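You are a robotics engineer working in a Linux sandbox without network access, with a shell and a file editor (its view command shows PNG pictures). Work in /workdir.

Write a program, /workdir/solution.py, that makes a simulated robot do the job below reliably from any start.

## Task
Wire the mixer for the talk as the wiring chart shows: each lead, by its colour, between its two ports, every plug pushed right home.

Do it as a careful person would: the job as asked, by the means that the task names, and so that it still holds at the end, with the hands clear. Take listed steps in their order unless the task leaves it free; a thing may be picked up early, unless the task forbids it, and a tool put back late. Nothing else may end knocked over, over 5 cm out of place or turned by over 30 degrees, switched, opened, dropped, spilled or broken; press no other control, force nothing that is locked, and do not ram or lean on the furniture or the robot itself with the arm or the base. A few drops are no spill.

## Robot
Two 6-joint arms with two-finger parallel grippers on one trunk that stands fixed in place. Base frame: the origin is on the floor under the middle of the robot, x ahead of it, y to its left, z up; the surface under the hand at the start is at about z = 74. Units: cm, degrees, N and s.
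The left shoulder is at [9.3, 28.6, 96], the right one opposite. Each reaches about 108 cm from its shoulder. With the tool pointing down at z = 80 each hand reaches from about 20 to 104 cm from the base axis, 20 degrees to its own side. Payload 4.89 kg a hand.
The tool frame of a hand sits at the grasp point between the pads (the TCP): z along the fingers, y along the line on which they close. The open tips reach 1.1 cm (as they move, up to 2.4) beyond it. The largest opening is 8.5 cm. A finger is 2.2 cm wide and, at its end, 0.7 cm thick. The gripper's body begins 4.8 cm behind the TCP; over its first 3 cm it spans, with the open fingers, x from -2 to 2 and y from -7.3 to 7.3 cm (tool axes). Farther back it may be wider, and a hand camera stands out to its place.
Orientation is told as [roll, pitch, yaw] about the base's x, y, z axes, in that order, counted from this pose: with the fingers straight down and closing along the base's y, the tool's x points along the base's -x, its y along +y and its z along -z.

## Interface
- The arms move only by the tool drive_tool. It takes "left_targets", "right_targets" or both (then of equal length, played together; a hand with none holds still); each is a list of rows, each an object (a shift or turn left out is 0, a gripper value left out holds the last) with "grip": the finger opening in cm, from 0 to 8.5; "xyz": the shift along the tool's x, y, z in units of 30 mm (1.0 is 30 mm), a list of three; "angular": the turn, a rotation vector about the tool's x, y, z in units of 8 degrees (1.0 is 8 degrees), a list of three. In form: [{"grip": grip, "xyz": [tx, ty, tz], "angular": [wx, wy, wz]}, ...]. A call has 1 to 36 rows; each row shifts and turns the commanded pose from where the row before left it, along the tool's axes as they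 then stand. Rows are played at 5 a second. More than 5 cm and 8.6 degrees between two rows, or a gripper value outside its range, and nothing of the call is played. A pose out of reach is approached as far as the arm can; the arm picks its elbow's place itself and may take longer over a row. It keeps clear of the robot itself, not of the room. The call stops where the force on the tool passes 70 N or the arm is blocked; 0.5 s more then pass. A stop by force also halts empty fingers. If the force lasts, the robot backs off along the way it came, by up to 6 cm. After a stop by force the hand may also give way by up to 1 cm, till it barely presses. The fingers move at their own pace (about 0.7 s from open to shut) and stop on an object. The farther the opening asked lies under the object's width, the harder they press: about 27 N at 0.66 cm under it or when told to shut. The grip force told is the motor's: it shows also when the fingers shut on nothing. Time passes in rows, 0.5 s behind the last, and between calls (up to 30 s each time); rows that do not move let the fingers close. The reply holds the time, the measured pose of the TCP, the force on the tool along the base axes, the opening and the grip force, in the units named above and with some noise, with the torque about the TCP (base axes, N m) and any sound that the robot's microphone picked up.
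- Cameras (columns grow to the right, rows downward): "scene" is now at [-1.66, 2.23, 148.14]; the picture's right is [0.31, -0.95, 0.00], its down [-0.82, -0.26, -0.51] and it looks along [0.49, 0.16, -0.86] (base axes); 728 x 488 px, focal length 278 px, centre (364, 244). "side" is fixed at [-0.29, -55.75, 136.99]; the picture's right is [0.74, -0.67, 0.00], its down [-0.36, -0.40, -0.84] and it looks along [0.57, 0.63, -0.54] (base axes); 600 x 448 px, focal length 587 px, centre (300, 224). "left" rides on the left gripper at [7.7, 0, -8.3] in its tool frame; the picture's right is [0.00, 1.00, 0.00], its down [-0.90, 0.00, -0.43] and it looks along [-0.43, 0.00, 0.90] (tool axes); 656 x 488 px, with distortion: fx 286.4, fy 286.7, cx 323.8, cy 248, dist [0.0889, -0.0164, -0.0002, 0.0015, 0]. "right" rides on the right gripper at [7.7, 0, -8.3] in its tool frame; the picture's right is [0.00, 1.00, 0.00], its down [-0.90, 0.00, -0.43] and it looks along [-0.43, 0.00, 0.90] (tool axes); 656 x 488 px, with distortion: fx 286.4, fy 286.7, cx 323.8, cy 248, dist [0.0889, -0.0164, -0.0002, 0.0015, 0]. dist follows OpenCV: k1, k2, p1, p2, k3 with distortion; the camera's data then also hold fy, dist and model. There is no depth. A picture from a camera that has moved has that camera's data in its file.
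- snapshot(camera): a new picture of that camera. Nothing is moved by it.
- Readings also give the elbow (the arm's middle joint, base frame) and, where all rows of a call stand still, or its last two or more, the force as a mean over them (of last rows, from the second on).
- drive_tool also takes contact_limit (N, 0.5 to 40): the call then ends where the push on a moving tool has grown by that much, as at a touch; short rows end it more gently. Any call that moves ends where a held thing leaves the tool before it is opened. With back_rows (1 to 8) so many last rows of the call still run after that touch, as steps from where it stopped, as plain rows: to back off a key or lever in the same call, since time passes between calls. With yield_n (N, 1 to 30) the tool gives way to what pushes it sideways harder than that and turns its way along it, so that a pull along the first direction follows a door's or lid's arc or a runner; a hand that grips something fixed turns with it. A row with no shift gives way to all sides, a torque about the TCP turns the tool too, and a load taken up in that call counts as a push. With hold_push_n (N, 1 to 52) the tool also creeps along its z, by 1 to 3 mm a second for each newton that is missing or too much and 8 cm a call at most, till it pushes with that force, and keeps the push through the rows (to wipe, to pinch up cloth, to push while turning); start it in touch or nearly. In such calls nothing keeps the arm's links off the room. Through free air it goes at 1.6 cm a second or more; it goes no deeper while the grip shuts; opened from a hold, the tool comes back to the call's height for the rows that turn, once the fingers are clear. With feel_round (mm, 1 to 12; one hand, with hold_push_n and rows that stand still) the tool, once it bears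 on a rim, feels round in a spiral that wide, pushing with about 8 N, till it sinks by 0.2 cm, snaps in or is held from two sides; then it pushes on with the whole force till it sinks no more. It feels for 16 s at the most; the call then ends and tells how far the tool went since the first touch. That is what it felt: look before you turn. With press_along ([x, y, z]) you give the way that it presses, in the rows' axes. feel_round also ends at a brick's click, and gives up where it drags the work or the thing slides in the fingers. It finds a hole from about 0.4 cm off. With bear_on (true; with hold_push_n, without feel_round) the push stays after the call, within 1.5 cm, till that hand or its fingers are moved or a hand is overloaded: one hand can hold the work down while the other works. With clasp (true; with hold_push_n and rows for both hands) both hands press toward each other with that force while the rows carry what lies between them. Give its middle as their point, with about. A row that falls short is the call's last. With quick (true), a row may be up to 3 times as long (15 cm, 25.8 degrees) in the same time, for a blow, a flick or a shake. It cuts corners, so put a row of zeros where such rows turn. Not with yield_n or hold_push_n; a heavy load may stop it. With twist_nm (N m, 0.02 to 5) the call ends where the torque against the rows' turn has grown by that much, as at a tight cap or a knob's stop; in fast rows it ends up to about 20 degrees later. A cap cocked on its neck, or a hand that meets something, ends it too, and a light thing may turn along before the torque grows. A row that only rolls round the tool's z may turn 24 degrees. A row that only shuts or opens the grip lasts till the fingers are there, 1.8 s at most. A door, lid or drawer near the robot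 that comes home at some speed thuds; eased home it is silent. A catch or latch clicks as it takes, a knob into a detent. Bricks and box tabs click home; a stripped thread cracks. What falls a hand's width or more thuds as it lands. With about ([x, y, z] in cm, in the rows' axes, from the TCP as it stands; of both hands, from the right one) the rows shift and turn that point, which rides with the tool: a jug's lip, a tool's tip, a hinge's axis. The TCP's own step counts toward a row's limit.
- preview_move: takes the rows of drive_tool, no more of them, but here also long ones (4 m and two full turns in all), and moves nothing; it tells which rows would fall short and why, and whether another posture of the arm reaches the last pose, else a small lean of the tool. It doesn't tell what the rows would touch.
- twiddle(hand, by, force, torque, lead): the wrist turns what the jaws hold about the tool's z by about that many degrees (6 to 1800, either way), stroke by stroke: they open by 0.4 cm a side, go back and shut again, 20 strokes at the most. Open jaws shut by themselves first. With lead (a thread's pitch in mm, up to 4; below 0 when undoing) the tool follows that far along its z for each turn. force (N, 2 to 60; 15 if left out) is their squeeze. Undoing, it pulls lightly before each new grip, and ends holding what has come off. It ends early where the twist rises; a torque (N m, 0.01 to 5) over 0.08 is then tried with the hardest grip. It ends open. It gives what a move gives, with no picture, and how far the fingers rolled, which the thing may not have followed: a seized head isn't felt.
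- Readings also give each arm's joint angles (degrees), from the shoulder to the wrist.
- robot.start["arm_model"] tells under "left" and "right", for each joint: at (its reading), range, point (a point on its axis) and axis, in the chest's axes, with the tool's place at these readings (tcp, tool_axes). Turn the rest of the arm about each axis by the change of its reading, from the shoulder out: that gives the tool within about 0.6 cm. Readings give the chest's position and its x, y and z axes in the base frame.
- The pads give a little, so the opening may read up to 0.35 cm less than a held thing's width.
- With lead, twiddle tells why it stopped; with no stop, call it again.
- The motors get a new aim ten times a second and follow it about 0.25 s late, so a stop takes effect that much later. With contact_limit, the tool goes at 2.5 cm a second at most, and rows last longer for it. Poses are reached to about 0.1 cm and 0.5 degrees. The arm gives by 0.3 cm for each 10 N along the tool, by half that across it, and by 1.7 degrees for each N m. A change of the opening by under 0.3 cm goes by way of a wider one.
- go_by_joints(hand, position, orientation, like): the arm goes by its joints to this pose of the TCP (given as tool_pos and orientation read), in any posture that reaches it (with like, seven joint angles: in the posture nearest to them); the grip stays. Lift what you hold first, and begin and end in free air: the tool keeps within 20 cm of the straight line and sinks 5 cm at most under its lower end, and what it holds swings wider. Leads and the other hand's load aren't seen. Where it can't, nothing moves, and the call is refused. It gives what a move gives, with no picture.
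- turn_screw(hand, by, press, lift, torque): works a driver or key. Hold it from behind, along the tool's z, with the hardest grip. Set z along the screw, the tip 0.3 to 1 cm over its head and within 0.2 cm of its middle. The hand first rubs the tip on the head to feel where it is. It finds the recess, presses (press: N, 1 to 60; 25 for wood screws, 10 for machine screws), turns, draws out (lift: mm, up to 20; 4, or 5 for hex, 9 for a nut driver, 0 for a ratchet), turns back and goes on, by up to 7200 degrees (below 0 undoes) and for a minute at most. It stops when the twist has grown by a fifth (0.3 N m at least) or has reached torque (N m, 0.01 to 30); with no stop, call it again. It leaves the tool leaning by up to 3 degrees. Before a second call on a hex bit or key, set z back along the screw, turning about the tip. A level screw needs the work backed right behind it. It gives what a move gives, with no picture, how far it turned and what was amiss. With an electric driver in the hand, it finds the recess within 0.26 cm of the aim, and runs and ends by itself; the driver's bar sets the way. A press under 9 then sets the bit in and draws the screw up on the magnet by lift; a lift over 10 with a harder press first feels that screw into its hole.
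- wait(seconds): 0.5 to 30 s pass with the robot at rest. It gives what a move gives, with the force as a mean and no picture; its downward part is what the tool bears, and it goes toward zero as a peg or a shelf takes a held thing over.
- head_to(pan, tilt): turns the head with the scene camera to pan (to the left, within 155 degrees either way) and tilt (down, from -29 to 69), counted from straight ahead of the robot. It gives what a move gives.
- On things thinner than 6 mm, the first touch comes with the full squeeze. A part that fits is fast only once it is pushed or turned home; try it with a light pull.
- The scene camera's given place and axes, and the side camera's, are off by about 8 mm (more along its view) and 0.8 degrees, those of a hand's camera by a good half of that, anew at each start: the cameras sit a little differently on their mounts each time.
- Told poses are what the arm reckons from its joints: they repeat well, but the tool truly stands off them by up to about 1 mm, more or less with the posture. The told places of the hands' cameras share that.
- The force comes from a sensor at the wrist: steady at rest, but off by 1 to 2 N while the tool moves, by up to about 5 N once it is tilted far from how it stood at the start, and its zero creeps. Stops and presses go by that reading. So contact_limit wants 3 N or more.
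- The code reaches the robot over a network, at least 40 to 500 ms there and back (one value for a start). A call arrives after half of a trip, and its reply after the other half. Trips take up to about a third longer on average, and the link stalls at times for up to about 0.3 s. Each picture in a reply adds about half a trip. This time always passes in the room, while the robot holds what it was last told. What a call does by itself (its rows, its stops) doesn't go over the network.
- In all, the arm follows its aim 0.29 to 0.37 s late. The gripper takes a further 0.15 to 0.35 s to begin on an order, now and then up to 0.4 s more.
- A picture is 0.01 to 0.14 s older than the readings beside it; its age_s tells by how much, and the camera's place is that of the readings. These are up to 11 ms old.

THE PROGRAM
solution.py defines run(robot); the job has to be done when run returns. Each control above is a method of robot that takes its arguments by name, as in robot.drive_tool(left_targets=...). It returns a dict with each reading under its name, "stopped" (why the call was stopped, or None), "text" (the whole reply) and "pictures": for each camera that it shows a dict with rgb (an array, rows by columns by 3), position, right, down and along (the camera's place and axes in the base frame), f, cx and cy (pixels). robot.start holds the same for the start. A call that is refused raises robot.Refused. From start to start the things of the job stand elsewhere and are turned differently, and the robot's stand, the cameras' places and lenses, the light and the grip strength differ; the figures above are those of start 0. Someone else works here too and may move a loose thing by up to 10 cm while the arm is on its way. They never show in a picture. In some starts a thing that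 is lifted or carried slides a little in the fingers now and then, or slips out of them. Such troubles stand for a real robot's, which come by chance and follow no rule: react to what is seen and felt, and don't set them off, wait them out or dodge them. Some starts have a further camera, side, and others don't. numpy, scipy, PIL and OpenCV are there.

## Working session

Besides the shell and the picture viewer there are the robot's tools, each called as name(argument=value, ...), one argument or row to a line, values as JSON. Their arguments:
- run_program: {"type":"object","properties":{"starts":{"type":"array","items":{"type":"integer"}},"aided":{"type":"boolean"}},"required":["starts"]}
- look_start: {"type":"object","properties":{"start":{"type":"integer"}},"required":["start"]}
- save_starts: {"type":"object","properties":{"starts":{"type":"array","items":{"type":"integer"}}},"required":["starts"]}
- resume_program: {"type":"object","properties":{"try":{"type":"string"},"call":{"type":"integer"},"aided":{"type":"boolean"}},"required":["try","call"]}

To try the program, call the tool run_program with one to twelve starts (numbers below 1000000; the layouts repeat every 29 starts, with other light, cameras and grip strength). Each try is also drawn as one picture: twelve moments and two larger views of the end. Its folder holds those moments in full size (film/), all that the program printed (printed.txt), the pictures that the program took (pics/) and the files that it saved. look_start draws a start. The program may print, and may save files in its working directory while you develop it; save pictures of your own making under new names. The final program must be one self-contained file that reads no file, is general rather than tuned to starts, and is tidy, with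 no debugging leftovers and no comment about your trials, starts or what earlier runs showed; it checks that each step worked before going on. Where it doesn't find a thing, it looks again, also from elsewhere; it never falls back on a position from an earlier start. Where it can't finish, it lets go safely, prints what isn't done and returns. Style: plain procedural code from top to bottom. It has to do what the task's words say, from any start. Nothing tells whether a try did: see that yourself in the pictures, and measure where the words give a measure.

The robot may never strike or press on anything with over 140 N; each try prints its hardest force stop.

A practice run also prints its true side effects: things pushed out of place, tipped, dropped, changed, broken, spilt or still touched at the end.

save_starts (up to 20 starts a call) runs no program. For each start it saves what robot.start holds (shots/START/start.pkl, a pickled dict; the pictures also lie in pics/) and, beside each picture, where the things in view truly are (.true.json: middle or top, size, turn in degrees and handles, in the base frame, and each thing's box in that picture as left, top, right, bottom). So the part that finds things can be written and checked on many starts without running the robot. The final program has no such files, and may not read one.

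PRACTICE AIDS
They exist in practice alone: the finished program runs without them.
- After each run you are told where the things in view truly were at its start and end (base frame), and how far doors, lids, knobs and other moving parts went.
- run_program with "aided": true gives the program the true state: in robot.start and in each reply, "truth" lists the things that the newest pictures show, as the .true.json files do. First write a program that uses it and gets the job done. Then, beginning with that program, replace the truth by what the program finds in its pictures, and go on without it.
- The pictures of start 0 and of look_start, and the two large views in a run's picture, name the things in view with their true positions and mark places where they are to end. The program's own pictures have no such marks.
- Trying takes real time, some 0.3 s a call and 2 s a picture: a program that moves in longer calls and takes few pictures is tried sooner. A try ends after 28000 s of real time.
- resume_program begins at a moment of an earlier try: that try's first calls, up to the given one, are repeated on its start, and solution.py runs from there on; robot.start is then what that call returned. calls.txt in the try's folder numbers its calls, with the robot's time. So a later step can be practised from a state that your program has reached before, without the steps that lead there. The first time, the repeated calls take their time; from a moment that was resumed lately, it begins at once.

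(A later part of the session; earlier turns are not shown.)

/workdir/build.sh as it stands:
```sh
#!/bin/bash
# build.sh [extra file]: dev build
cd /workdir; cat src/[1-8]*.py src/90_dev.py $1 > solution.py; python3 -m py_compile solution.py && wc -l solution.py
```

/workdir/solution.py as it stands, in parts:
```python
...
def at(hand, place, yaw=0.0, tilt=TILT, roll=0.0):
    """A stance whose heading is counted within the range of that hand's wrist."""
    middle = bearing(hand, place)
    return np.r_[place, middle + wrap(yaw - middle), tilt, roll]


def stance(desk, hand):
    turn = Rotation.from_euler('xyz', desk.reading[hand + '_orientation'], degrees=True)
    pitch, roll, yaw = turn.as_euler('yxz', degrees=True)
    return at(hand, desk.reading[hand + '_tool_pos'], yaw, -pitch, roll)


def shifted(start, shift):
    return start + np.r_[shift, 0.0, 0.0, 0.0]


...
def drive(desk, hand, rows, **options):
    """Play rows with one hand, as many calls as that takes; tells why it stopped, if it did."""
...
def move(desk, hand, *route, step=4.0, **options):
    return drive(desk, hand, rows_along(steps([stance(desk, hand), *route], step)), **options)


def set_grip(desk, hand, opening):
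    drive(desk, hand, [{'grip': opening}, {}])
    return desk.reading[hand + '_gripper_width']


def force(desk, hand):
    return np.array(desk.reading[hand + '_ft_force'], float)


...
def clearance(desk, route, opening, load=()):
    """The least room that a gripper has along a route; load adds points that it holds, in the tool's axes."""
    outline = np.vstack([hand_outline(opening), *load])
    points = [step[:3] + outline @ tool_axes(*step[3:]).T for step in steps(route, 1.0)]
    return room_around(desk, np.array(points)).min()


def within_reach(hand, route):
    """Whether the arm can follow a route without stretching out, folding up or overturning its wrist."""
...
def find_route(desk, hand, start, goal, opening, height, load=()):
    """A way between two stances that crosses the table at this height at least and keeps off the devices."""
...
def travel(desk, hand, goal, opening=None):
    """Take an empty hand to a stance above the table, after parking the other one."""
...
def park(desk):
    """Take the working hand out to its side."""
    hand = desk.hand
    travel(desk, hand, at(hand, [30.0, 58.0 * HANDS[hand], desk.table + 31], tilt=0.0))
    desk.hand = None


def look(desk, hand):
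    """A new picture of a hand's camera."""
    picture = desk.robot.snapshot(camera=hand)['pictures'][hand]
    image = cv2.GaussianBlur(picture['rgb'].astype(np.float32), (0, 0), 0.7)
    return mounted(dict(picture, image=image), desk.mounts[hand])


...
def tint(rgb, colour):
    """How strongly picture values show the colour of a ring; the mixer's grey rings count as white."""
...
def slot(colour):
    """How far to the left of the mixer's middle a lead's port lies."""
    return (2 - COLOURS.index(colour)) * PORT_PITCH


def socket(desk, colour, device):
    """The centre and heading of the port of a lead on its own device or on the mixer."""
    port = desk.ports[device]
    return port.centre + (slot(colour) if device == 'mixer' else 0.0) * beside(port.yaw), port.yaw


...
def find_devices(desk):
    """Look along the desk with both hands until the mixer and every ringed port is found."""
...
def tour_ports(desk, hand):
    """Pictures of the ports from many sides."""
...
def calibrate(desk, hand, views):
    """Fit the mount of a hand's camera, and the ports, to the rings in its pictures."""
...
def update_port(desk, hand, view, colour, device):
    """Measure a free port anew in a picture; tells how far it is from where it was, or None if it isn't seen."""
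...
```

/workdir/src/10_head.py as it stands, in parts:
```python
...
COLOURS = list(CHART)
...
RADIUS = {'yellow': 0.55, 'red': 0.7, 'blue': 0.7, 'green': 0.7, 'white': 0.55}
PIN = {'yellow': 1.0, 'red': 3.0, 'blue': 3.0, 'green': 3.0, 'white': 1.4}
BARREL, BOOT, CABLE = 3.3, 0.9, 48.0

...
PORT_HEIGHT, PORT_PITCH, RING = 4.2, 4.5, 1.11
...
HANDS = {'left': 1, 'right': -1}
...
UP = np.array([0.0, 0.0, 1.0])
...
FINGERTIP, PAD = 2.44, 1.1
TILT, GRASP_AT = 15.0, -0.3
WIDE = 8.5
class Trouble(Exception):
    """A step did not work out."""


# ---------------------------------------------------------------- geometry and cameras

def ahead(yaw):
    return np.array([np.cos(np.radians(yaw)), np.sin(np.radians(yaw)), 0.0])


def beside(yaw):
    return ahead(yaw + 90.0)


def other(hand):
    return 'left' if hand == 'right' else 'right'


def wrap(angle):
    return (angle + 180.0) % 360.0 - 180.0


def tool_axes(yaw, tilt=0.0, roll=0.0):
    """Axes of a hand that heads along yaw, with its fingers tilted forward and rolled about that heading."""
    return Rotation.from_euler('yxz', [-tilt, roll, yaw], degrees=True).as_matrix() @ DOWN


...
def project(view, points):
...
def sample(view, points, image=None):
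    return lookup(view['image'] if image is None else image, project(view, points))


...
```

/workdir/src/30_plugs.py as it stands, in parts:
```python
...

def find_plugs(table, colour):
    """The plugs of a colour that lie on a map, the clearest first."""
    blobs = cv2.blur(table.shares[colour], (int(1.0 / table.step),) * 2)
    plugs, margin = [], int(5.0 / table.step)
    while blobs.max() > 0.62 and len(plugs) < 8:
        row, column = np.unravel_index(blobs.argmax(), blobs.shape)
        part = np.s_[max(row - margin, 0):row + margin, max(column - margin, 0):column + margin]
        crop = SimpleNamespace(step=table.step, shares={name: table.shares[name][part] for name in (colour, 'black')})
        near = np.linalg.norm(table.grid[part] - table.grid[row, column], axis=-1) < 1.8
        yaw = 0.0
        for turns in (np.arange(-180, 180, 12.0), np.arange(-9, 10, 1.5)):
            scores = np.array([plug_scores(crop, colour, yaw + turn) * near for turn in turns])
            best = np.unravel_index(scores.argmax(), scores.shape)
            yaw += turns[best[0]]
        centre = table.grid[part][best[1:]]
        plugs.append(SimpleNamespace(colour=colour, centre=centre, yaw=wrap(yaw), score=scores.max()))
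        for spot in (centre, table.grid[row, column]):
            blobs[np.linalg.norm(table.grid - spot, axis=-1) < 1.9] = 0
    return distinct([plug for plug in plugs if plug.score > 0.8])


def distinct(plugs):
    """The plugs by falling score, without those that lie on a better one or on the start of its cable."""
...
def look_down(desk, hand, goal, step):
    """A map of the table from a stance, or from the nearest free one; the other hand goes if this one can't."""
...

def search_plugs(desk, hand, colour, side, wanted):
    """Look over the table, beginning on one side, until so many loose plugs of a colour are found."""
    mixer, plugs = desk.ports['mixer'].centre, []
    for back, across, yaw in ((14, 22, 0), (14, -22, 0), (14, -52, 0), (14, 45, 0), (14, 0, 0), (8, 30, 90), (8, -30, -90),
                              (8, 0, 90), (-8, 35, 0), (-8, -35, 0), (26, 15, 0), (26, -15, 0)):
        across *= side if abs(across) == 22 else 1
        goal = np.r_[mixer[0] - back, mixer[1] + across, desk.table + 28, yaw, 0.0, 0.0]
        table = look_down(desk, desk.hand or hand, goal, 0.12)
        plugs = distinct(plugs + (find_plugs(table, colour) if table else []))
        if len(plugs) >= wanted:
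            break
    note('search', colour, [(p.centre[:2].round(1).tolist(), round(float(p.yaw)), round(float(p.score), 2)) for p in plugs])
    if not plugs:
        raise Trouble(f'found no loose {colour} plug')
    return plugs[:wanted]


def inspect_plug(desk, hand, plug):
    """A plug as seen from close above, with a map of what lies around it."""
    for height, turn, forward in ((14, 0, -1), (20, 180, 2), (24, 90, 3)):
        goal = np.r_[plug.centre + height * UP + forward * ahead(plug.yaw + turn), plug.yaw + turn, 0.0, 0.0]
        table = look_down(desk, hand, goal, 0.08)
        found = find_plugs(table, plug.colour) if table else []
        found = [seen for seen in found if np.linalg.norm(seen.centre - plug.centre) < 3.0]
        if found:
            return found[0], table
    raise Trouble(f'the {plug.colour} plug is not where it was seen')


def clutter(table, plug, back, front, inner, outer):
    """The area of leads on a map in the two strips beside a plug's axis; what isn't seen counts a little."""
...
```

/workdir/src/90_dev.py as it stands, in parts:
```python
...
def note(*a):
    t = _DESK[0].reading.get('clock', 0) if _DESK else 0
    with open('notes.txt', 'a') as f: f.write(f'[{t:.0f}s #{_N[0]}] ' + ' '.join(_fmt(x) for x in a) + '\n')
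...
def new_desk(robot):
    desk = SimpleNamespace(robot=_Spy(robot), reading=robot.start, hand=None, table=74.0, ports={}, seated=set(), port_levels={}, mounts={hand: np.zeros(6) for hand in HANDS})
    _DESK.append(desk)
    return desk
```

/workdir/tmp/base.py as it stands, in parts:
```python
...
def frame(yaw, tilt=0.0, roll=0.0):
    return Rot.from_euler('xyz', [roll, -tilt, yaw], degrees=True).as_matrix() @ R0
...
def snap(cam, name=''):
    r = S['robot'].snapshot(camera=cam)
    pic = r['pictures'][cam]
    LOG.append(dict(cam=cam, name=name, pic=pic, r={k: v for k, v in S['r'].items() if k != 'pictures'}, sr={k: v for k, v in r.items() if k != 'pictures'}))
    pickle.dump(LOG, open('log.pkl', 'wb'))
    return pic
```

View /workdir/runs/008_start59/film.png

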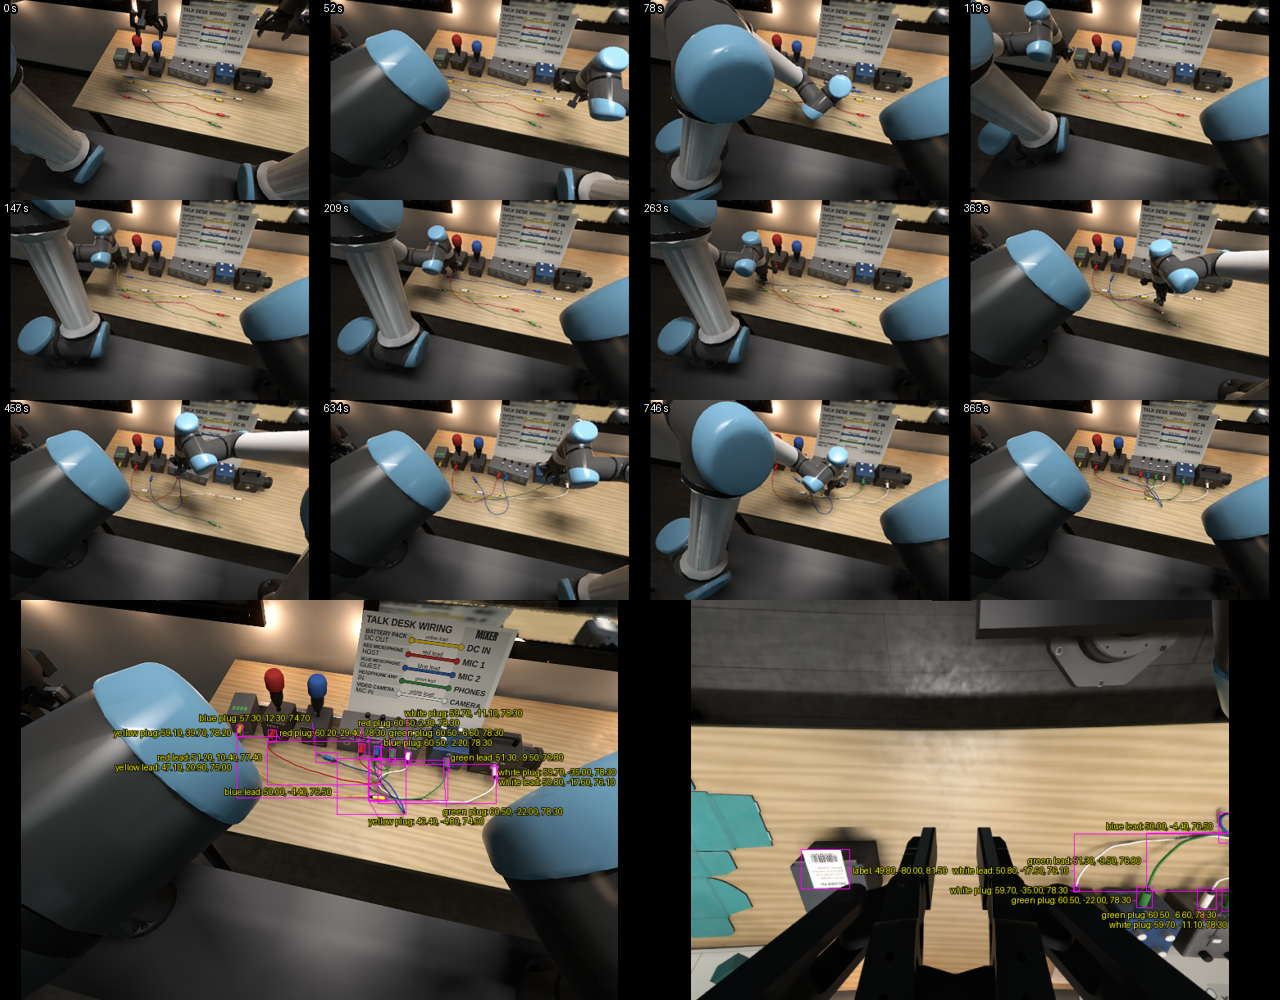

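```bash
cd /workdir && python3 - <<'EOF'
import re
# ---- 30_plugs: radius on plugs, cached maps
s=open('src/30_plugs.py').read()
s=s.replace("plugs.append(SimpleNamespace(colour=colour, centre=centre, yaw=wrap(yaw), score=scores.max()))",
            "plugs.append(lying(colour, centre - 0.12 * ahead(yaw), yaw, score=scores.max()))")
s=s.replace('''def find_plugs(table, colour):''','''def lying(colour, centre, yaw, radius=None, score=0.0):
    """The barrel of a plug that lies on the table or, with its radius, a piece of cable."""
    return SimpleNamespace(colour=colour, centre=centre, yaw=wrap(yaw), radius=radius or RADIUS[colour], score=score)


def find_plugs(table, colour):''')
a=s.index('def search_plugs'); b=s.index('def inspect_plug')
s=s[:a]+'''def search_plugs(desk, colour):
    """Look over the table, from more and more places, until the loose plugs of a lead are found."""
    wanted = 2 - sum((colour, device) in desk.seated for device in (colour, 'mixer'))
    mixer, plugs = desk.ports['mixer'].centre, []
    first = HANDS[desk.hand or 'right']
    for place in ((14, 22 * first, 0), (14, -22 * first, 0), (14, 0, 0), (14, -48, 0), (14, 45, 0), (8, 30, 90), (8, -30, -90),
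                  (8, 0, 90), (-8, 35, 0), (-8, -35, 0), (26, 15, 0), (26, -15, 0)):
        if place not in desk.maps:
            goal = np.r_[mixer[0] - place[0], mixer[1] + place[1], desk.table + 28, place[2], 0.0, 0.0]
            desk.maps[place] = look_down(desk, desk.hand or 'right', goal, 0.12)
        plugs = distinct(plugs + (find_plugs(desk.maps[place], colour) if desk.maps[place] else []))
        if len(plugs) >= wanted:
            break
    note('search', colour, [(p.centre[:2].round(1).tolist(), round(float(p.yaw)), round(float(p.score), 2)) for p in plugs])
    if not plugs:
        raise Trouble(f'found no loose {colour} plug')
    return plugs[:wanted]


'''+s[b:]
s+='''

def cable_pieces(table, plug):
    """Pieces of a plug's cable on a map, those near the plug and clear of other leads first."""
    share = cv2.GaussianBlur(table.shares[plug.colour], (0, 0), 0.15 / table.step)
    slope_x, slope_y = np.gradient(share)
    xx, xy, yy = (cv2.GaussianBlur(term, (0, 0), 0.6 / table.step) for term in (slope_x ** 2, slope_x * slope_y, slope_y ** 2))
    distance = np.linalg.norm(table.grid - plug.centre, axis=-1)
    ridge = share * (np.hypot(xx - yy, 2 * xy) > 0.7 * (xx + yy)) * (distance > BARREL / 2 + BOOT + PAD)
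    pieces = []
    while ridge.max() > 0.55:
        best = np.unravel_index(ridge.argmax(), ridge.shape)
        yaw = np.degrees(np.arctan2(2 * xy[best], xx[best] - yy[best])) / 2 + 90
        piece = lying(plug.colour, table.grid[best], yaw, CABLE_RADIUS)
        piece.score = -distance[best] - 25 * clutter(table, piece, -PAD - 0.3, PAD + 0.3, CABLE_RADIUS + 0.25, 1.5)
        pieces.append(piece)
        reach = int(1.2 / table.step)
        ridge[max(best[0] - reach, 0):best[0] + reach, max(best[1] - reach, 0):best[1] + reach] = 0
    return sorted(pieces, key=lambda piece: -piece.score)
'''
open('src/30_plugs.py','w').write(s)
s=open('src/10_head.py').read()
s=s.replace("BARREL, BOOT, CABLE = 3.3, 0.9, 48.0","BARREL, BOOT = 3.3, 0.9\nCABLE, CABLE_RADIUS = 48.0, 0.22")
s=s.replace("TILT, GRASP_AT = 15.0, -0.3","TILT, GRASP_AT = 15.0, -0.2")
open('src/10_head.py','w').write(s)
EOF
cat > src/40_grasp.py <<'EOF'


# ---------------------------------------------------------------- picking up and laying down

def grip_opening(plug):
    return 2 * plug.radius + 0.7


def grasp_stance(desk, hand, plug, flip=0.0, tilt=TILT, roll=0.0, along=GRASP_AT):
    """The stance with the fingertips on the table and the pads on either side of a lying plug."""
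    axes = tool_axes(plug.yaw + flip, tilt, roll)
    tips = [(x, y * (grip_opening(plug) / 2 + 0.7), FINGERTIP) for x in (-PAD, PAD) for y in (-1, 1)]
    drop = -min(tips @ axes[2]) - plug.radius
    axis_point = np.r_[plug.centre[:2], desk.table + plug.radius] + along * ahead(plug.yaw)
    return at(hand, axis_point + axes[:, 2] * drop / axes[2, 2], plug.yaw + flip, tilt, roll)


def holding(desk, hand, plug, grasp):
    """How a lying plug sits in a hand at that stance: the middle of its barrel and its axis, in the tool's axes."""
    axes = tool_axes(*grasp[3:])
    centre = np.r_[plug.centre[:2], desk.table + plug.radius]
    return SimpleNamespace(hand=hand, plug=plug, colour=plug.colour, centre=(centre - grasp[:3]) @ axes * [1, 0, 1],
                           axis=ahead(plug.yaw) @ axes, turn=wrap(grasp[3] - plug.yaw), lean=grasp[4:])


def stance_for(hold, centre, yaw):
    """The stance that puts the barrel of a held plug at centre, pointing along yaw."""
    axes = tool_axes(yaw + hold.turn, *hold.lean)
    return at(hold.hand, centre - axes @ hold.centre, yaw + hold.turn, *hold.lean)


def plug_outline(hold):
    return [hold.centre + np.outer(np.linspace(-BARREL / 2, BARREL / 2 + PIN[hold.colour], 6), hold.axis)]


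def can_take(desk, hand, grasp, plug, room=0.25):
    """Whether a hand can come straight down to a grasp, and leave it."""
    route = [shifted(grasp, 9 * UP), grasp]
    return within_reach(hand, route) and clearance(desk, route, grip_opening(plug) + 0.3) > room


def can_plug(desk, hand, colour, device):
    centre, yaw = socket(desk, colour, device)
    return all(within_reach(hand, [at(hand, centre - back * ahead(yaw) + height * UP, yaw)])
               for back, height in ((1, 2), (7, 2), (7, 13)))


def pad_clutter(table, plug, along):
    """How much of other leads lies where the fingers would come down."""
    return clutter(table, plug, along - PAD - 0.3, along + PAD + 0.1, plug.radius + 0.25, grip_opening(plug) / 2 + 0.8)


def lies_clean(table, plug):
    """Whether a plug lies flat and has room for the fingers: no other lead is under, over or next to it."""
    crossing = clutter(table, plug, -BARREL / 2 - BOOT, BARREL / 2, plug.radius + 0.25, plug.radius + 0.6)
    return crossing < 0.12 and pad_clutter(table, plug, GRASP_AT) < 0.12


def any_grasps(desk, table, plug):
    """The grasps that will do for shifting a plug, the best first."""
    ways = []
    for along in (GRASP_AT, 0.6, -1.0, 1.3, -1.5):
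        mess = pad_clutter(table, plug, along)
        for hand, flip, roll in product(HANDS, (0, 180), (0, 6, -6, 11, -11, 15, -15, 19, -19, 24, -24)):
            cost = 10 * mess + 2 * abs(along - GRASP_AT) + (roll / 9) ** 2 + flip / 180 + (hand != desk.hand)
            ways.append((cost, hand, flip, roll, along))
    for cost, hand, flip, roll, along in sorted(ways):
        grasp = grasp_stance(desk, hand, plug, flip, 0.0, roll, along)
        if can_take(desk, hand, grasp, plug):
            yield hand, grasp


def touch_down(desk, hand, goal):
    """Lower a hand onto the table at goal, or onto whatever lies there; tells how far above goal that is."""
    near = shifted(goal, 1.6 * UP)
    if stance(desk, hand)[2] < near[2] or not move(desk, hand, near, step=0.5, contact_limit=5.0):
        move(desk, hand, shifted(goal, 1.3 * UP), shifted(goal, -0.4 * UP), step=0.13, contact_limit=3.0)
    return stance(desk, hand)[2] - goal[2]


def rake_aside(desk, hand, plug, grasp):
    """Spread the fingertips on the cables that they rest on, to drag those away from a plug."""
    spread = grip_opening(plug) + 3.0
    if clearance(desk, [grasp, shifted(grasp, 2 * UP)], spread) > 0.1:
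        move(desk, hand, shifted(stance(desk, hand), -0.1 * UP))
        drive(desk, hand, [{'grip': spread}, {}, {'xyz': [0.0, 0.0, 0.05]}, {'xyz': [0.0, 0.0, 0.05]}, {}, {}])
    move(desk, hand, shifted(grasp, 2.8 * UP))
    set_grip(desk, hand, grip_opening(plug))


def held(desk, hold):
    return abs(desk.reading[hold.hand + '_gripper_width'] - 2 * hold.plug.radius) < 0.25


def pick_up(desk, hand, plug, grasp):
    """Shut the fingers on a lying plug; gives how it is held."""
    travel(desk, hand, shifted(grasp, 9 * UP), grip_opening(plug))
    move(desk, hand, shifted(grasp, 4.5 * UP))
    desk.maps = {}
    above = touch_down(desk, hand, grasp)
    for _ in range(3):
        if 0.8 * plug.radius < above < 1.0:
            note('rake', above)
            rake_aside(desk, hand, plug, grasp)
            above = touch_down(desk, hand, grasp)
    move(desk, hand, shifted(stance(desk, hand), 0.06 * UP))
    if above > 0.9 * plug.radius:
        note('above', above)
        raise Trouble(f'the fingers came down on something at the {plug.colour} plug')
    width = set_grip(desk, hand, 0.0)
    hold = holding(desk, hand, plug, stance(desk, hand))
    note('pick', plug.colour, hand, grasp, 'above', above, 'width', width, 'F', force(desk, hand), 'hold', hold.centre)
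    if not held(desk, hold):
        raise Trouble(f'the fingers did not shut on the {plug.colour} lead alone')
    desk.hold = hold
    return hold


def carry(desk, hold, goal, height=8.0):
    """Take a held plug to a stance without straining its lead."""
    hand = hold.hand
    route = find_route(desk, hand, stance(desk, hand), goal, 2 * hold.plug.radius, height, plug_outline(hold))
    if route is None:
        raise Trouble(f'found no way for the {hold.colour} plug')
    guide(desk, hold, *route[1:])


def guide(desk, hold, *route, step=2.0):
    """Move a held plug along a route, stopping where it pulls or touches."""
    stopped = move(desk, hold.hand, *route, step=step, contact_limit=5.0)
    if stopped:
        note('stopped', stopped, stance(desk, hold.hand), force(desk, hold.hand))
    if not held(desk, hold):
        raise Trouble(f'the {hold.colour} plug slipped out of the fingers')
    if stopped or np.linalg.norm(stance(desk, hold.hand)[:3] - route[-1][:3]) > 1.5:
        raise Trouble(f'the {hold.colour} lead is caught')


def lay_down(desk, hold, spot):
    """Put a held plug on the table and let go of it."""
    goal = stance_for(hold, np.r_[spot.centre[:2], desk.table + hold.plug.radius], spot.yaw)
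    carry(desk, hold, shifted(goal, 3 * UP), 6.0)
    touch_down(desk, hold.hand, goal)
    let_go(desk)


def let_go(desk):
    """Open the working hand a little and lift it clear."""
    hand = desk.hand
    move(desk, hand, shifted(stance(desk, hand), 0.1 * UP))
    set_grip(desk, hand, min(desk.reading[hand + '_gripper_width'] + 1.0, WIDE))
    desk.hold = None
    move(desk, hand, shifted(stance(desk, hand), 6 * UP), step=2.0)


def empty_hand(desk):
    """After a step that failed: put back whatever the working hand holds, and lift the hand."""
    hold, desk.maps = desk.hold, {}
    if hold and held(desk, hold):
        try:
            return lay_down(desk, hold, hold.plug)
        except Trouble:
            here = stance(desk, hold.hand)
            touch_down(desk, hold.hand, shifted(here, (desk.table + FINGERTIP - here[2]) * UP))
    if desk.hand and stance(desk, desk.hand)[2] < desk.table + 18:
        let_go(desk)
    desk.hold = None


def free_spot(desk, table, plug, hold, device):
    """A place and heading near a plug where it would lie clean, and from where a hand could plug it in."""
    spots = [(np.hypot(x, y) + abs(turn) / 12 + 0.5 * max(-x, 0), x, y, turn)
             for x, y, turn in product(np.arange(-12, 12.1, 1.5), np.arange(-15, 15.1, 1.5), (0, 25, -25, 60, -60, 100, -100))]
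    best = (np.inf, None)
    for cost, x, y, turn in sorted(spots):
        if cost > best[0]:
            break
        spot = lying(plug.colour, plug.centre + x * ahead(plug.yaw) + y * beside(plug.yaw), plug.yaw + turn)
        cost += 6 * clutter(table, spot, -3.5, 2.5, 0.0, 2.4) + 2 * clutter(table, spot, 2.5, 5.0, 0.0, 1.0)
        if cost < best[0] and can_take(desk, hold.hand, stance_for(hold, spot.centre, spot.yaw), plug, 1.0) and any(
                can_plug(desk, hand, plug.colour, device) and
                can_take(desk, hand, grasp_stance(desk, hand, spot), plug, 1.5) for hand in HANDS):
            best = (cost, spot)
    return best[1]


def shift_plug(desk, table, plug, device):
    """Move a plug that lies badly to where it can be taken properly; gives that spot, or None."""
    for (hand, grasp), _ in zip(any_grasps(desk, table, plug), range(8)):
        spot = free_spot(desk, table, plug, holding(desk, hand, plug, grasp), device)
        if spot:
            note('shift', plug.colour, plug.centre, plug.yaw, 'to', spot.centre, spot.yaw)
            hold = pick_up(desk, hand, plug, grasp)
            back_out(desk, table, plug, hold)
            lay_down(desk, hold, spot)
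            return spot
    return None


def drag_plug(desk, plug):
    """Draw a plug that the fingers can't get at into the open by its cable."""
    table = look_down(desk, desk.hand, np.r_[plug.centre - 6 * ahead(0) + 22 * UP, 0.0, 0.0, 0.0], 0.1)
    for piece in cable_pieces(table, plug) if table else []:
        way = (piece.centre - plug.centre) / np.linalg.norm(piece.centre - plug.centre) - 0.8 * ahead(0)
        way *= 10.0 / max(np.linalg.norm(way), 0.8)
        for hand, flip in product((desk.hand, other(desk.hand)), (0, 180)):
            grasp = grasp_stance(desk, hand, piece, flip, 0.0, 0.0, 0.0)
            route = [shifted(grasp, 1.5 * UP), shifted(grasp, 1.5 * UP + way)]
            if can_take(desk, hand, grasp, piece) and within_reach(hand, route) and clearance(desk, route, 1.5) > 0.2:
                note('drag', plug.colour, piece.centre, piece.yaw, piece.score, way)
                pick_up(desk, hand, piece, grasp)
                move(desk, hand, *route, step=1.0, contact_limit=5.0)
                return let_go(desk)
    raise Trouble(f'the {plug.colour} plug and its cable lie out of reach of the fingers')


def back_out(desk, table, plug, hold):
    """Draw a plug that was just taken out from under any lead that crosses its pin."""
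    tip = BARREL / 2 + PIN[plug.colour]
    if clutter(table, plug, BARREL / 2 + 0.3, tip + 0.2, 0.45, 0.9) > 0.12:
        start = stance(desk, hold.hand)
        route = [shifted(start, 0.3 * UP), shifted(start, 0.5 * UP - (PIN[plug.colour] + 0.8) * ahead(plug.yaw))]
        if clearance(desk, route, 2 * plug.radius) > 0.2:
            move(desk, hold.hand, *route, step=0.5, contact_limit=5.0)


def take_plug(desk, plug, device):
    """Get a plug into the hand that will plug it in, level and pointing the way the hand does."""
    colour = plug.colour
    for attempt in range(4):
        middle = (plug.centre[1] + socket(desk, colour, device)[0][1]) / 2
        hands = [hand for hand in sorted(HANDS, key=lambda hand: -HANDS[hand] * middle) if can_plug(desk, hand, colour, device)]
        if not hands:
            raise Trouble(f'no hand reaches the port of the {colour} plug')
        plug, table = inspect_plug(desk, hands[0], plug)
        note('inspect', colour, plug.centre, plug.yaw, plug.score, 'clean', lies_clean(table, plug), pad_clutter(table, plug, GRASP_AT))
        for hand in hands:
            grasp = grasp_stance(desk, hand, plug)
            if can_take(desk, hand, grasp, plug) and (lies_clean(table, plug) or attempt > 1):
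                hold = pick_up(desk, hand, plug, grasp)
                back_out(desk, table, plug, hold)
                return hold
        plug = shift_plug(desk, table, plug, device)
        if plug is None:
            break
    raise Trouble(f'the {colour} plug does not lie where it can be taken')
EOF
cat > src/45_inhand.py <<'EOF'


# ---------------------------------------------------------------- plugging in

def arc_points(hand_at, centre, axis, along, radius, angles):
    """Points on the upper side of a circle round a held plug's axis, in the base frame."""
    axes = tool_axes(*hand_at[3:])
    side = np.array([0.0, 1.0, 0.0])
    ring = np.outer(np.cos(angles), np.cross(axis, side)) + np.outer(np.sin(angles), side)
    return hand_at[:3] + (centre[..., None, :] + along * axis + radius * ring) @ axes.T


def pitched(axis, angle):
    """A held plug's axis with its tip raised by an angle."""
    return Rotation.from_rotvec([0.0, -angle, 0.0], degrees=True).apply(axis)


def measure_hold(desk, hold, view):
    """How a held plug has moved: along itself, across and along the fingers, and its pitch; None if it is unclear."""
    hand_at, rgb, radius = stance(desk, hold.hand), view['image'], hold.plug.radius
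    shade = rgb[..., 2] - 0.7 * rgb[..., 0] if hold.colour == 'white' else tint(rgb, hold.colour)
    shade = np.maximum(shade, 0) / (rgb.max(-1) + 25)
    along, across = np.meshgrid(np.arange(-1.3, 1.3, 0.02), np.arange(-0.3, 0.3, 0.02))
    centres = hold.centre + along[..., None] * hold.axis + across[..., None] * [0.0, 1.0, 0.0]
    angles = np.linspace(-1.3, 1.3, 15)
    marks = ((BARREL / 2 - 0.05, radius - 0.02, 1), (-BARREL / 2, 0.58 * radius, -1))
    seen, clear = [], []
    for end, size, sign in marks:
        inner, outer = (sample(view, arc_points(hand_at, centres, hold.axis, end + gap, size + gap, angles), shade)
                        for gap in (-0.09, 0.09))
        edge = cv2.GaussianBlur(np.sqrt(np.maximum(sign * (inner - outer), 0)).mean(-1), (0, 0), 1.5) ** 2
        best = centres[np.unravel_index(edge.argmax(), edge.shape)]
        seen.append(project(view, arc_points(hand_at, best, hold.axis, end, size, [0.0]))[0])
        clear.append(edge.max())

    def misses(change):
        centre, axis = hold.centre + change[0] * hold.axis + [0.0, change[1], change[2]], pitched(hold.axis, change[3])
        model = [project(view, arc_points(hand_at, centre, axis, end, size, [0.0]))[0] for end, size, _ in marks]
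        return np.r_[np.ravel(np.subtract(model, seen)) / 0.7, change / [0.2, 0.2, 0.2, 3.0]]

    change = least_squares(misses, np.zeros(4)).x
    note('inhand', hold.colour, hold.hand, 'raw', -misses(np.zeros(4))[:4] * 0.7, 'clear', np.array(clear), 'change', change)
    return change if min(clear) > 0.07 else None


def plug_stance(desk, hold, device, gap, offset=(0.0, 0.0)):
    """The stance with a held plug's barrel that far in front of its port, and offset to the left and upward."""
    centre, yaw = socket(desk, hold.colour, device)
    centre = np.r_[centre[:2], desk.table + PORT_HEIGHT + offset[1]] + offset[0] * beside(yaw)
    return stance_for(hold, centre - (BARREL / 2 + gap) * ahead(yaw), yaw)


def sight_port(desk, hold, device):
    """Carry a plug to above its port, and measure the port anew."""
    for side in (2.25, -2.25, 6.75, -6.75):
        carry(desk, hold, plug_stance(desk, hold, device, 4.85, (side, 11.0)))
        moved = update_port(desk, hold.hand, look(desk, hold.hand), hold.colour, device)
        if moved is not None and moved < 1.5:
            return
    raise Trouble(f'the port of the {hold.colour} plug is not to be seen')


def line_up(desk, hold, device):
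    """Hold a plug in front of its port, and allow for how it has moved in the fingers; gives that hold."""
    guide(desk, hold, plug_stance(desk, hold, device, 4.85, (0.0, 3.0)), plug_stance(desk, hold, device, 4.2))
    change = measure_hold(desk, hold, look(desk, hold.hand))
    if change is None:
        return hold
    along, across, sunk, pitch = change
    if abs(np.radians(pitch) * (BARREL / 2 + PIN[hold.colour]) - sunk) < 0.25:
        sunk = pitch = 0.0
    hold = SimpleNamespace(**dict(vars(hold), centre=hold.centre + along * hold.axis + [0.0, across, sunk],
                                  axis=pitched(hold.axis, pitch), lean=hold.lean - [pitch, 0.0]))
    if abs(pitch) > 14 or along < -0.9 or (pitch > 3 and clearance(desk, [plug_stance(desk, hold, device, 0.0)], 1.4) < 0.1):
        raise Trouble(f'the {hold.colour} plug sits askew in the fingers')
    return hold


def nudge(desk, hand, shift):
    """Move a hand's aim by a small step; tells whether something was heard to snap."""
    drive(desk, hand, [{'xyz': (shift @ tool_axes(*stance(desk, hand)[3:]) / 3).tolist()}])
    return 'snap' in desk.reading['text']


def push_home(desk, hold, device, offset):
    """Push a plug into its port step by step, giving way sideways; tells how it ended and how deep it went."""
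    hand, pin, yaw = hold.hand, PIN[hold.colour], desk.ports[device].yaw
    home = plug_stance(desk, hold, device, 0.0, offset)
    guide(desk, hold, shifted(home, -(pin + 0.45) * ahead(yaw)), step=0.5)
    drive(desk, hand, [{}, {}])
    rest, axes = force(desk, hand), np.array([-ahead(yaw), beside(yaw), UP])
    depth, push, sideways, down = -pin - 0.45, 0.0, 0.0, 0.0
    line, result = [], 'stuck'
    for _ in range(50):
        # Bearing down on the socket keeps a light device from sliding away while the plug passes the catch.
        wanted = np.interp(depth, [-1.3, -0.5, 0.2, 0.6], [2.0, 5.0, 6.0, 11.0]) if depth > 0.5 - pin and push > 2.5 else min(down, 2.0)
        give = np.clip([0.012 * sideways, 0.02 * (down - wanted)], -0.07, 0.07) @ axes[1:]
        snapped = nudge(desk, hand, (0.3 if 0.5 - pin < depth < -1.4 else 0.17) * ahead(yaw) + give)
        depth = (stance(desk, hand)[:3] - home[:3]) @ ahead(yaw)
        push, sideways, down = axes @ (force(desk, hand) - rest)
        line.append(f"{depth:.2f}:{push:.0f}({sideways:.0f},{down:.0f})")
        if snapped:
            nudge(desk, hand, 0.1 * ahead(yaw))
            push = axes[0] @ (force(desk, hand) - rest)
            line.append(f'SNAP {push:.0f}')
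            result = 'home'
            break
        if push > (6.0 if depth < 0.4 - pin else 9.0 if depth < -1.5 else 28.0) or depth > 1.6 or not held(desk, hold):
            result = 'missed' if depth < max(0.4 - pin, -1.5) else 'stuck'
            break
    note(hold.colour, device, offset, result, ' '.join(line))
    for _ in range(6):
        load = axes @ (force(desk, hand) - rest)
        if np.linalg.norm(load) > 3.0:
            nudge(desk, hand, np.clip(load * [0.014, 0.012, 0.02], -0.2, 0.2) @ axes)
    return result, depth


def plug_in(desk, hold, device):
    """Seat a held plug in its port, feeling round for the hole if it misses, and let go of it."""
    hand, colour = hold.hand, hold.colour
    sight_port(desk, hold, device)
    aimed = line_up(desk, hold, device)
    for offset in ((0.0, 0.0), (0.0, -0.3), (0.0, 0.3), (0.25, 0.0), (-0.25, 0.0)):
        result, depth = push_home(desk, aimed, device, offset)
        way = ahead(desk.ports[device].yaw)
        if result == 'home':
            desk.ports[device].centre = desk.ports[device].centre + max(depth - 0.1, 0.0) * way
            desk.seated.add((colour, device))
            set_grip(desk, hand, 2 * RADIUS[colour] + 1.2)
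            desk.hold = None
            move(desk, hand, shifted(stance(desk, hand), 3 * UP - 0.5 * way), shifted(stance(desk, hand), 7 * UP - 2 * way), step=2.0)
            return
        move(desk, hand, shifted(stance(desk, hand), -(depth + PIN[colour] + 0.8) * way), step=0.4)
        if result == 'stuck':
            break
    raise Trouble(f'the {colour} plug did not go home')
EOF
cat > src/60_main.py <<'EOF'


# ---------------------------------------------------------------- the job

def survey(desk):
    """Lift the hands, find the devices and fit the hands' cameras."""
    for hand in HANDS:
        start = stance(desk, hand)
        move(desk, hand, shifted(start, max(desk.table + 33 - start[2], 0) * UP))
        desk.hand = hand
        park(desk)
    views = find_devices(desk)
    for hand in ('right', 'left'):
        calibrate(desk, hand, views[hand] + tour_ports(desk, hand))


def offside(desk, point):
    """How far to the left of the mixer a point lies."""
    return point[1] - desk.ports['mixer'].centre[1]


def plug_for(desk, colour, device):
    """The loose plug of a lead for one of its ports: for the device, the one on the device's side."""
    side = np.sign(offside(desk, desk.ports[colour].centre)) * (-1 if device == 'mixer' else 1)
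    return max(search_plugs(desk, colour), key=lambda plug: side * plug.centre[1])


def may_snare(desk, colour):
    """Whether a lead would be pulled taut if it came to be looped through one that is done."""
    def slack(lead):
        return (CABLE - np.linalg.norm(socket(desk, lead, lead)[0] - socket(desk, lead, 'mixer')[0])) / 2

    return any(slack(colour) + slack(lead) - abs(slot(colour) - slot(lead)) < 7.0
               for lead, device in desk.seated if device == 'mixer')


def draw_out(desk, hold):
    """Draw a lead outward by its held plug until its other end is out from under the leads that are done."""
    mixer = desk.ports['mixer'].centre
    side = np.sign(offside(desk, desk.ports[hold.colour].centre))
    for out, back in product((62, 58, 54), (22, 18, 14, 10)):
        goal = stance_for(hold, np.r_[mixer[0] - back, mixer[1] + side * out, desk.table + 12], 90.0 * side)
        route = find_route(desk, hold.hand, stance(desk, hold.hand), goal, 1.4, 14.0, plug_outline(hold))
        if route and clearance(desk, [goal], 1.4) > 1.5:
            stopped = move(desk, hold.hand, *route[1:], step=2.0, contact_limit=5.0)
            note('drawn out', goal, stopped, stance(desk, hold.hand))
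            return


def connect(desk, colour, device):
    """Put one end of a lead into its port, trying anew where a step fails."""
    fumbled = False
    for _ in range(6):
        plug = hold = None
        try:
            plug = plug_for(desk, colour, device)
            if fumbled:
                drag_plug(desk, plug)
                plug, fumbled = plug_for(desk, colour, device), False
            hold = take_plug(desk, plug, device)
            if device != 'mixer' and (colour, 'mixer') not in desk.seated and may_snare(desk, colour):
                draw_out(desk, hold)
            return plug_in(desk, hold, device)
        except (Trouble, desk.robot.Refused) as trouble:
            print(f'{colour} lead: {trouble}')
            note('TROUBLE', colour, device, trouble)
            fumbled = plug is not None and hold is None and not fumbled and 'seen' not in str(trouble) and 'slipped' not in str(trouble)
            empty_hand(desk)


def wire_side(desk, side):
    """Connect the devices on one side of the mixer."""
    leads = [colour for colour in COLOURS if side * offside(desk, desk.ports[colour].centre) > 0]

    def nearness(colour):
        try:
            return plug_for(desk, colour, colour).centre[0]
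        except Trouble:
            return 0.0

    # Plugs that lie near the devices go first, before a seated plug bars the way to them.
    for colour in sorted((colour for colour in leads if (colour, colour) not in desk.seated), key=nearness, reverse=True):
        connect(desk, colour, colour)
    for colour in sorted(leads, key=lambda colour: -side * slot(colour)):
        if (colour, 'mixer') not in desk.seated:
            connect(desk, colour, 'mixer')
EOF
cat > tmp/run3.py <<'EOF'


def run(robot):
    desk = new_desk(robot)
    survey(desk)
    for side in (1, -1):
        wire_side(desk, side)
    park(desk)
    print('seated', len(desk.seated))
EOF
sed -i 's/port_levels={}, /port_levels={}, maps={}, hold=None, /' src/90_dev.py
./build.sh tmp/run3.py; python3 -m pyflakes solution.py 2>/dev/null | head
```

```text
1195 solution.py
```

```bash
cd /workdir && python3 - <<'EOF'
s=open('src/10_head.py').read()
s=s.replace('''    """A step did not work out."""
''','''    """A step did not work out."""


class Barred(Trouble):
    """The fingers can't get at a plug."""
''')
open('src/10_head.py','w').write(s)
s=open('src/40_grasp.py').read()
s=s.replace("raise Trouble(f'the fingers came down on","raise Barred(f'the fingers came down on")
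s=s.replace("raise Trouble(f'the fingers did not shut","raise Barred(f'the fingers did not shut")
s=s.replace("raise Trouble(f'the {colour} plug does not lie","raise Barred(f'the {colour} plug does not lie")
open('src/40_grasp.py','w').write(s)
s=open('src/60_main.py').read()
s=s.replace('''    fumbled = False
    for _ in range(6):
        plug = hold = None
        try:
            plug = plug_for(desk, colour, device)
            if fumbled:
                drag_plug(desk, plug)
                plug, fumbled = plug_for(desk, colour, device), False
            hold = take_plug(desk, plug, device)
''','''    barred = False
    for _ in range(6):
        try:
            if barred:
                drag_plug(desk, plug_for(desk, colour, device))
            barred = False
            hold = take_plug(desk, plug_for(desk, colour, device), device)
''')
s=s.replace('''            fumbled = plug is not None and hold is None and not fumbled and 'seen' not in str(trouble) and 'slipped' not in str(trouble)
''','''            barred = isinstance(trouble, Barred) and not barred
''')
open('src/60_main.py','w').write(s)
EOF
./build.sh tmp/run3.py
```

```text
1197 solution.py
```

run_program(
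  starts=[59,65,87,89],
  aided=true,
)

```text
start 59: the program ran to its end; ended at 1121 s after 641 calls; force stops 0; side effects: none; picture: runs/009_start59/film.png
truly, at the start (base frame, cm): yellow lead middle [51.7, 5.0, 74.3]; yellow plug middle [51.0, 31.0, 74.6], turned -16.0 degrees; yellow plug middle [49.4, -20.9, 74.6], turned -81.0 degrees; red lead middle [41.1, 3.6, 74.3]; red plug middle [40.2, 30.6, 74.7], turned -168.0 degrees; red plug middle [40.2, -23.4, 74.7], turned -136.0 degrees; blue lead middle [54.7, 6.1, 74.3]; blue plug middle [54.2, 33.5, 74.7], turned -159.0 degrees; blue plug middle [55.1, -21.3, 74.7], turned -4.0 degrees; green lead middle [39.0, 7.1, 74.3]; green plug middle [43.8, 33.4, 74.7], turned -164.0 degrees; green plug middle [34.0, -19.5, 74.7], turned -92.0 degrees; white lead middle [49.5, -5.3, 74.3]; white plug middle [46.5, 20.9, 74.6], turned -175.0 degrees; white plug middle [52.2, -31.6, 74.6], turned -38.0 degrees; guest microphone middle [63.0, 17.3, 84.6], turned -94.0 degrees
truly, at the end (base frame, cm): yellow lead middle [46.7, 22.3, 76.2]; yellow plug middle [57.7, 39.5, 78.2], turned 5.0 degrees; yellow plug middle [58.5, 7.7, 78.3], turned -165.0 degrees; red lead middle [45.8, 17.7, 76.2]; red plug middle [59.9, 29.5, 78.3], turned -77.0 degrees; red plug middle [58.8, 3.1, 78.3], turned -160.0 degrees; blue lead middle [43.7, 8.5, 75.7]; blue plug middle [57.3, 17.6, 78.3], turned -69.0 degrees; blue plug middle [58.1, -1.4, 78.3], turned -99.0 degrees; green lead middle [47.1, -2.0, 75.2]; green plug middle [41.5, 24.6, 74.7], turned 4.0 degrees; green plug middle [60.5, -22.0, 78.3], turned -149.0 degrees; white lead middle [43.7, -23.3, 76.1]; white plug middle [56.0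, -10.1, 78.3], turned -99.0 degrees; white plug middle [56.8, -35.2, 78.3], turned 118.0 degrees; label middle [49.8, -80.0, 81.5], turned -90.0 degrees
green lead: the green plug is not where it was seen
green lead: found no loose green plug
green lead: found no loose green plug
green lead: found no loose green plug
green lead: found no loose green plug
green lead: found no loose green plug
seated 9

start 65: the program ran to its end; ended at 1146 s after 579 calls; force stops 0; side effects: none; picture: runs/009_start65/film.png
truly, at the start (base frame, cm): yellow lead middle [45.4, 4.5, 74.3]; yellow plug middle [45.0, 30.9, 74.6], turned 176.0 degrees; yellow plug middle [45.6, -21.9, 74.6], turned 8.0 degrees; red lead middle [37.3, -6.9, 74.3]; red plug middle [32.2, 19.9, 74.7], turned -127.0 degrees; red plug middle [42.6, -33.7, 74.7], turned -106.0 degrees; blue lead middle [51.0, 5.5, 74.3]; blue plug middle [50.9, 32.9, 74.7], turned -159.0 degrees; blue plug middle [50.9, -21.9, 74.7], turned -5.0 degrees; green lead middle [37.2, 0.1, 74.3]; green plug middle [37.9, 26.4, 74.7], turned -143.0 degrees; green plug middle [34.1, -25.8, 74.7], turned -163.0 degrees; white lead middle [42.2, 1.8, 74.3]; white plug middle [41.8, 28.4, 74.6], turned -177.0 degrees; white plug middle [42.5, -24.8, 74.6], turned -176.0 degrees; host microphone middle [60.3, 32.2, 84.6], turned -94.0 degrees
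truly, at the end (base frame, cm): yellow lead middle [43.0, 21.9, 77.3]; yellow plug middle [48.2, 43.3, 78.3], turned -32.0 degrees; yellow plug middle [54.4, 11.9, 78.3], turned 159.0 degrees; red lead middle [45.8, 15.9, 77.9]; red plug middle [54.7, 32.6, 78.3], turned 25.0 degrees; red plug middle [55.4, 7.5, 78.3], turned 149.0 degrees; blue lead middle [41.6, 10.9, 75.6]; blue plug middle [55.4, 22.2, 78.3], turned 63.0 degrees; blue plug middle [55.5, 3.0, 78.3], turned 168.0 degrees; green lead middle [43.2, -3.4, 76.4]; green plug middle [55.5, -1.5, 78.3], turned 140.0 degrees; green plug middle [53.5, -15.8, 78.3], turned 110.0 degrees; white lead middle [40.6, -18.7, 76.2]; white plug middle [54.7, -6.0, 78.3], turned -90.0 degrees; white plug middle [52.5, -29.7, 78.3], turned -97.0 degrees; label middle [44.8, -75.0, 81.5], turned -90.0 degrees
white lead: the white plug is not where it was seen
white lead: the white plug is not where it was seen
seated 10

start 87: the program ran to its end; ended at 1423 s after 742 calls; force stops 1, the hardest at 261 N; side effects: none; picture: runs/009_start87/film.png
truly, at the start (base frame, cm): yellow lead middle [47.7, 22.1, 74.3]; yellow plug middle [49.3, 48.4, 74.6], turned 172.0 degrees; yellow plug middle [46.0, -4.2, 74.6], turned 4.0 degrees; red lead middle [33.2, 17.8, 74.4]; red plug middle [39.9, 44.3, 74.7], turned 26.0 degrees; red plug middle [29.3, -9.2, 74.7], turned -175.0 degrees; blue lead middle [50.7, 12.6, 74.3]; blue plug middle [51.1, 40.0, 74.7], turned -160.0 degrees; blue plug middle [50.1, -14.8, 74.7], turned -6.0 degrees; green lead middle [36.5, 15.2, 74.3]; green plug middle [35.0, 41.3, 74.7], turned -34.0 degrees; green plug middle [37.1, -11.4, 74.7], turned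 167.0 degrees; white lead middle [37.3, 10.5, 74.3]; white plug middle [30.8, 36.1, 74.6], turned -163.0 degrees; white plug middle [43.1, -15.3, 74.6], turned -165.0 degrees; headphone amplifier middle [59.9, -11.6, 78.5], turned -86.0 degrees
truly, at the end (base frame, cm): yellow lead middle [42.0, 31.6, 75.8]; yellow plug middle [53.4, 48.2, 78.3], turned -31.0 degrees; yellow plug middle [53.6, 16.7, 78.3], turned -174.0 degrees; red lead middle [35.6, 18.1, 75.2]; red plug middle [32.6, 41.1, 74.7], turned 147.0 degrees; red plug middle [54.8, 12.3, 78.3], turned -134.0 degrees; blue lead middle [40.1, 15.0, 76.1]; blue plug middle [53.7, 26.0, 78.3], turned 5.0 degrees; blue plug middle [55.0, 7.8, 78.3], turned -88.0 degrees; green lead middle [41.7, -1.0, 75.8]; green plug middle [55.1, 3.3, 78.3], turned -99.0 degrees; green plug middle [55.3, -11.6, 78.3], turned -110.0 degrees; white lead middle [42.0, -16.5, 75.9]; white plug middle [54.5, -1.3, 78.3], turned 92.0 degrees; white plug middle [53.8, -27.0, 78.3], turned 108.0 degrees; label middle [44.8, -70.0, 81.5], turned -90.0 degrees
red lead: the fingers came down on something at the red plug
red lead: the right hand did not get to [32.0, 32.0, 85.0]
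red lead: the fingers came down on something at the red plug
red lead: the right hand did not get to [33.0, 41.0, 85.0]
red lead: the right hand did not get to [33.0, 41.0, 85.0]
red lead: the right hand did not get to [33.0, 41.0, 85.0]
yellow lead: the fingers did not shut on the yellow lead alone
white lead: the white plug did not go home
seated 9

start 89: the program ran to its end; ended at 1199 s after 671 calls; force stops 0; side effects: none; picture: runs/009_start89/film.png
truly, at the start (base frame, cm): yellow lead middle [47.0, 1.4, 74.4]; yellow plug middle [41.8, 27.2, 74.6], turned -73.0 degrees; yellow plug middle [52.2, -24.2, 74.6], turned -68.0 degrees; red lead middle [39.9, 9.3, 74.3]; red plug middle [45.5, 36.2, 74.7], turned -179.0 degrees; red plug middle [34.4, -17.5, 74.7], turned 81.0 degrees; blue lead middle [56.5, 3.7, 74.3]; blue plug middle [56.0, 31.1, 74.7], turned -158.0 degrees; blue plug middle [56.8, -23.7, 74.7], turned -4.0 degrees; green lead middle [47.2, -9.1, 74.3]; green plug middle [42.7, 17.8, 74.7], turned 5.0 degrees; green plug middle [52.6, -35.9, 74.7], turned -179.0 degrees; white lead middle [44.7, -7.2, 74.3]; white plug middle [45.1, 19.1, 74.6], turned 174.0 degrees; white plug middle [48.5, -32.2, 74.6], turned 29.0 degrees; headphone amplifier middle [66.0, -17.0, 78.5], turned -90.0 degrees
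truly, at the end (base frame, cm): yellow lead middle [49.2, 30.1, 76.4]; yellow plug middle [48.7, 44.6, 78.3], turned -62.0 degrees; yellow plug middle [59.3, 12.0, 78.3], turned -78.0 degrees; red lead middle [46.5, 18.2, 75.7]; red plug middle [58.1, 32.8, 78.3], turned 32.0 degrees; red plug middle [60.4, 7.5, 78.3], turned -90.0 degrees; blue lead middle [47.6, 7.5, 75.7]; blue plug middle [59.4, 21.3, 78.3], turned 51.0 degrees; blue plug middle [60.4, 3.0, 78.3], turned 127.0 degrees; green lead middle [48.6, -2.9, 76.1]; green plug middle [60.3, -1.5, 78.3], turned 180.0 degrees; green plug middle [60.4, -17.0, 78.3], turned 132.0 degrees; white lead middle [46.2, -18.8, 75.9]; white plug middle [59.6, -6.0, 78.3], turned -85.0 degrees; white plug middle [58.2, -31.9, 78.3], turned 138.0 degrees; label middle [49.8, -75.0, 81.5], turned -90.0 degrees
yellow lead: the yellow lead is caught
yellow lead: the yellow plug did not go home
yellow lead: the yellow lead is caught
yellow lead: the yellow lead is caught
yellow lead: the yellow lead is caught
yellow lead: the yellow lead is caught
seated 9
```

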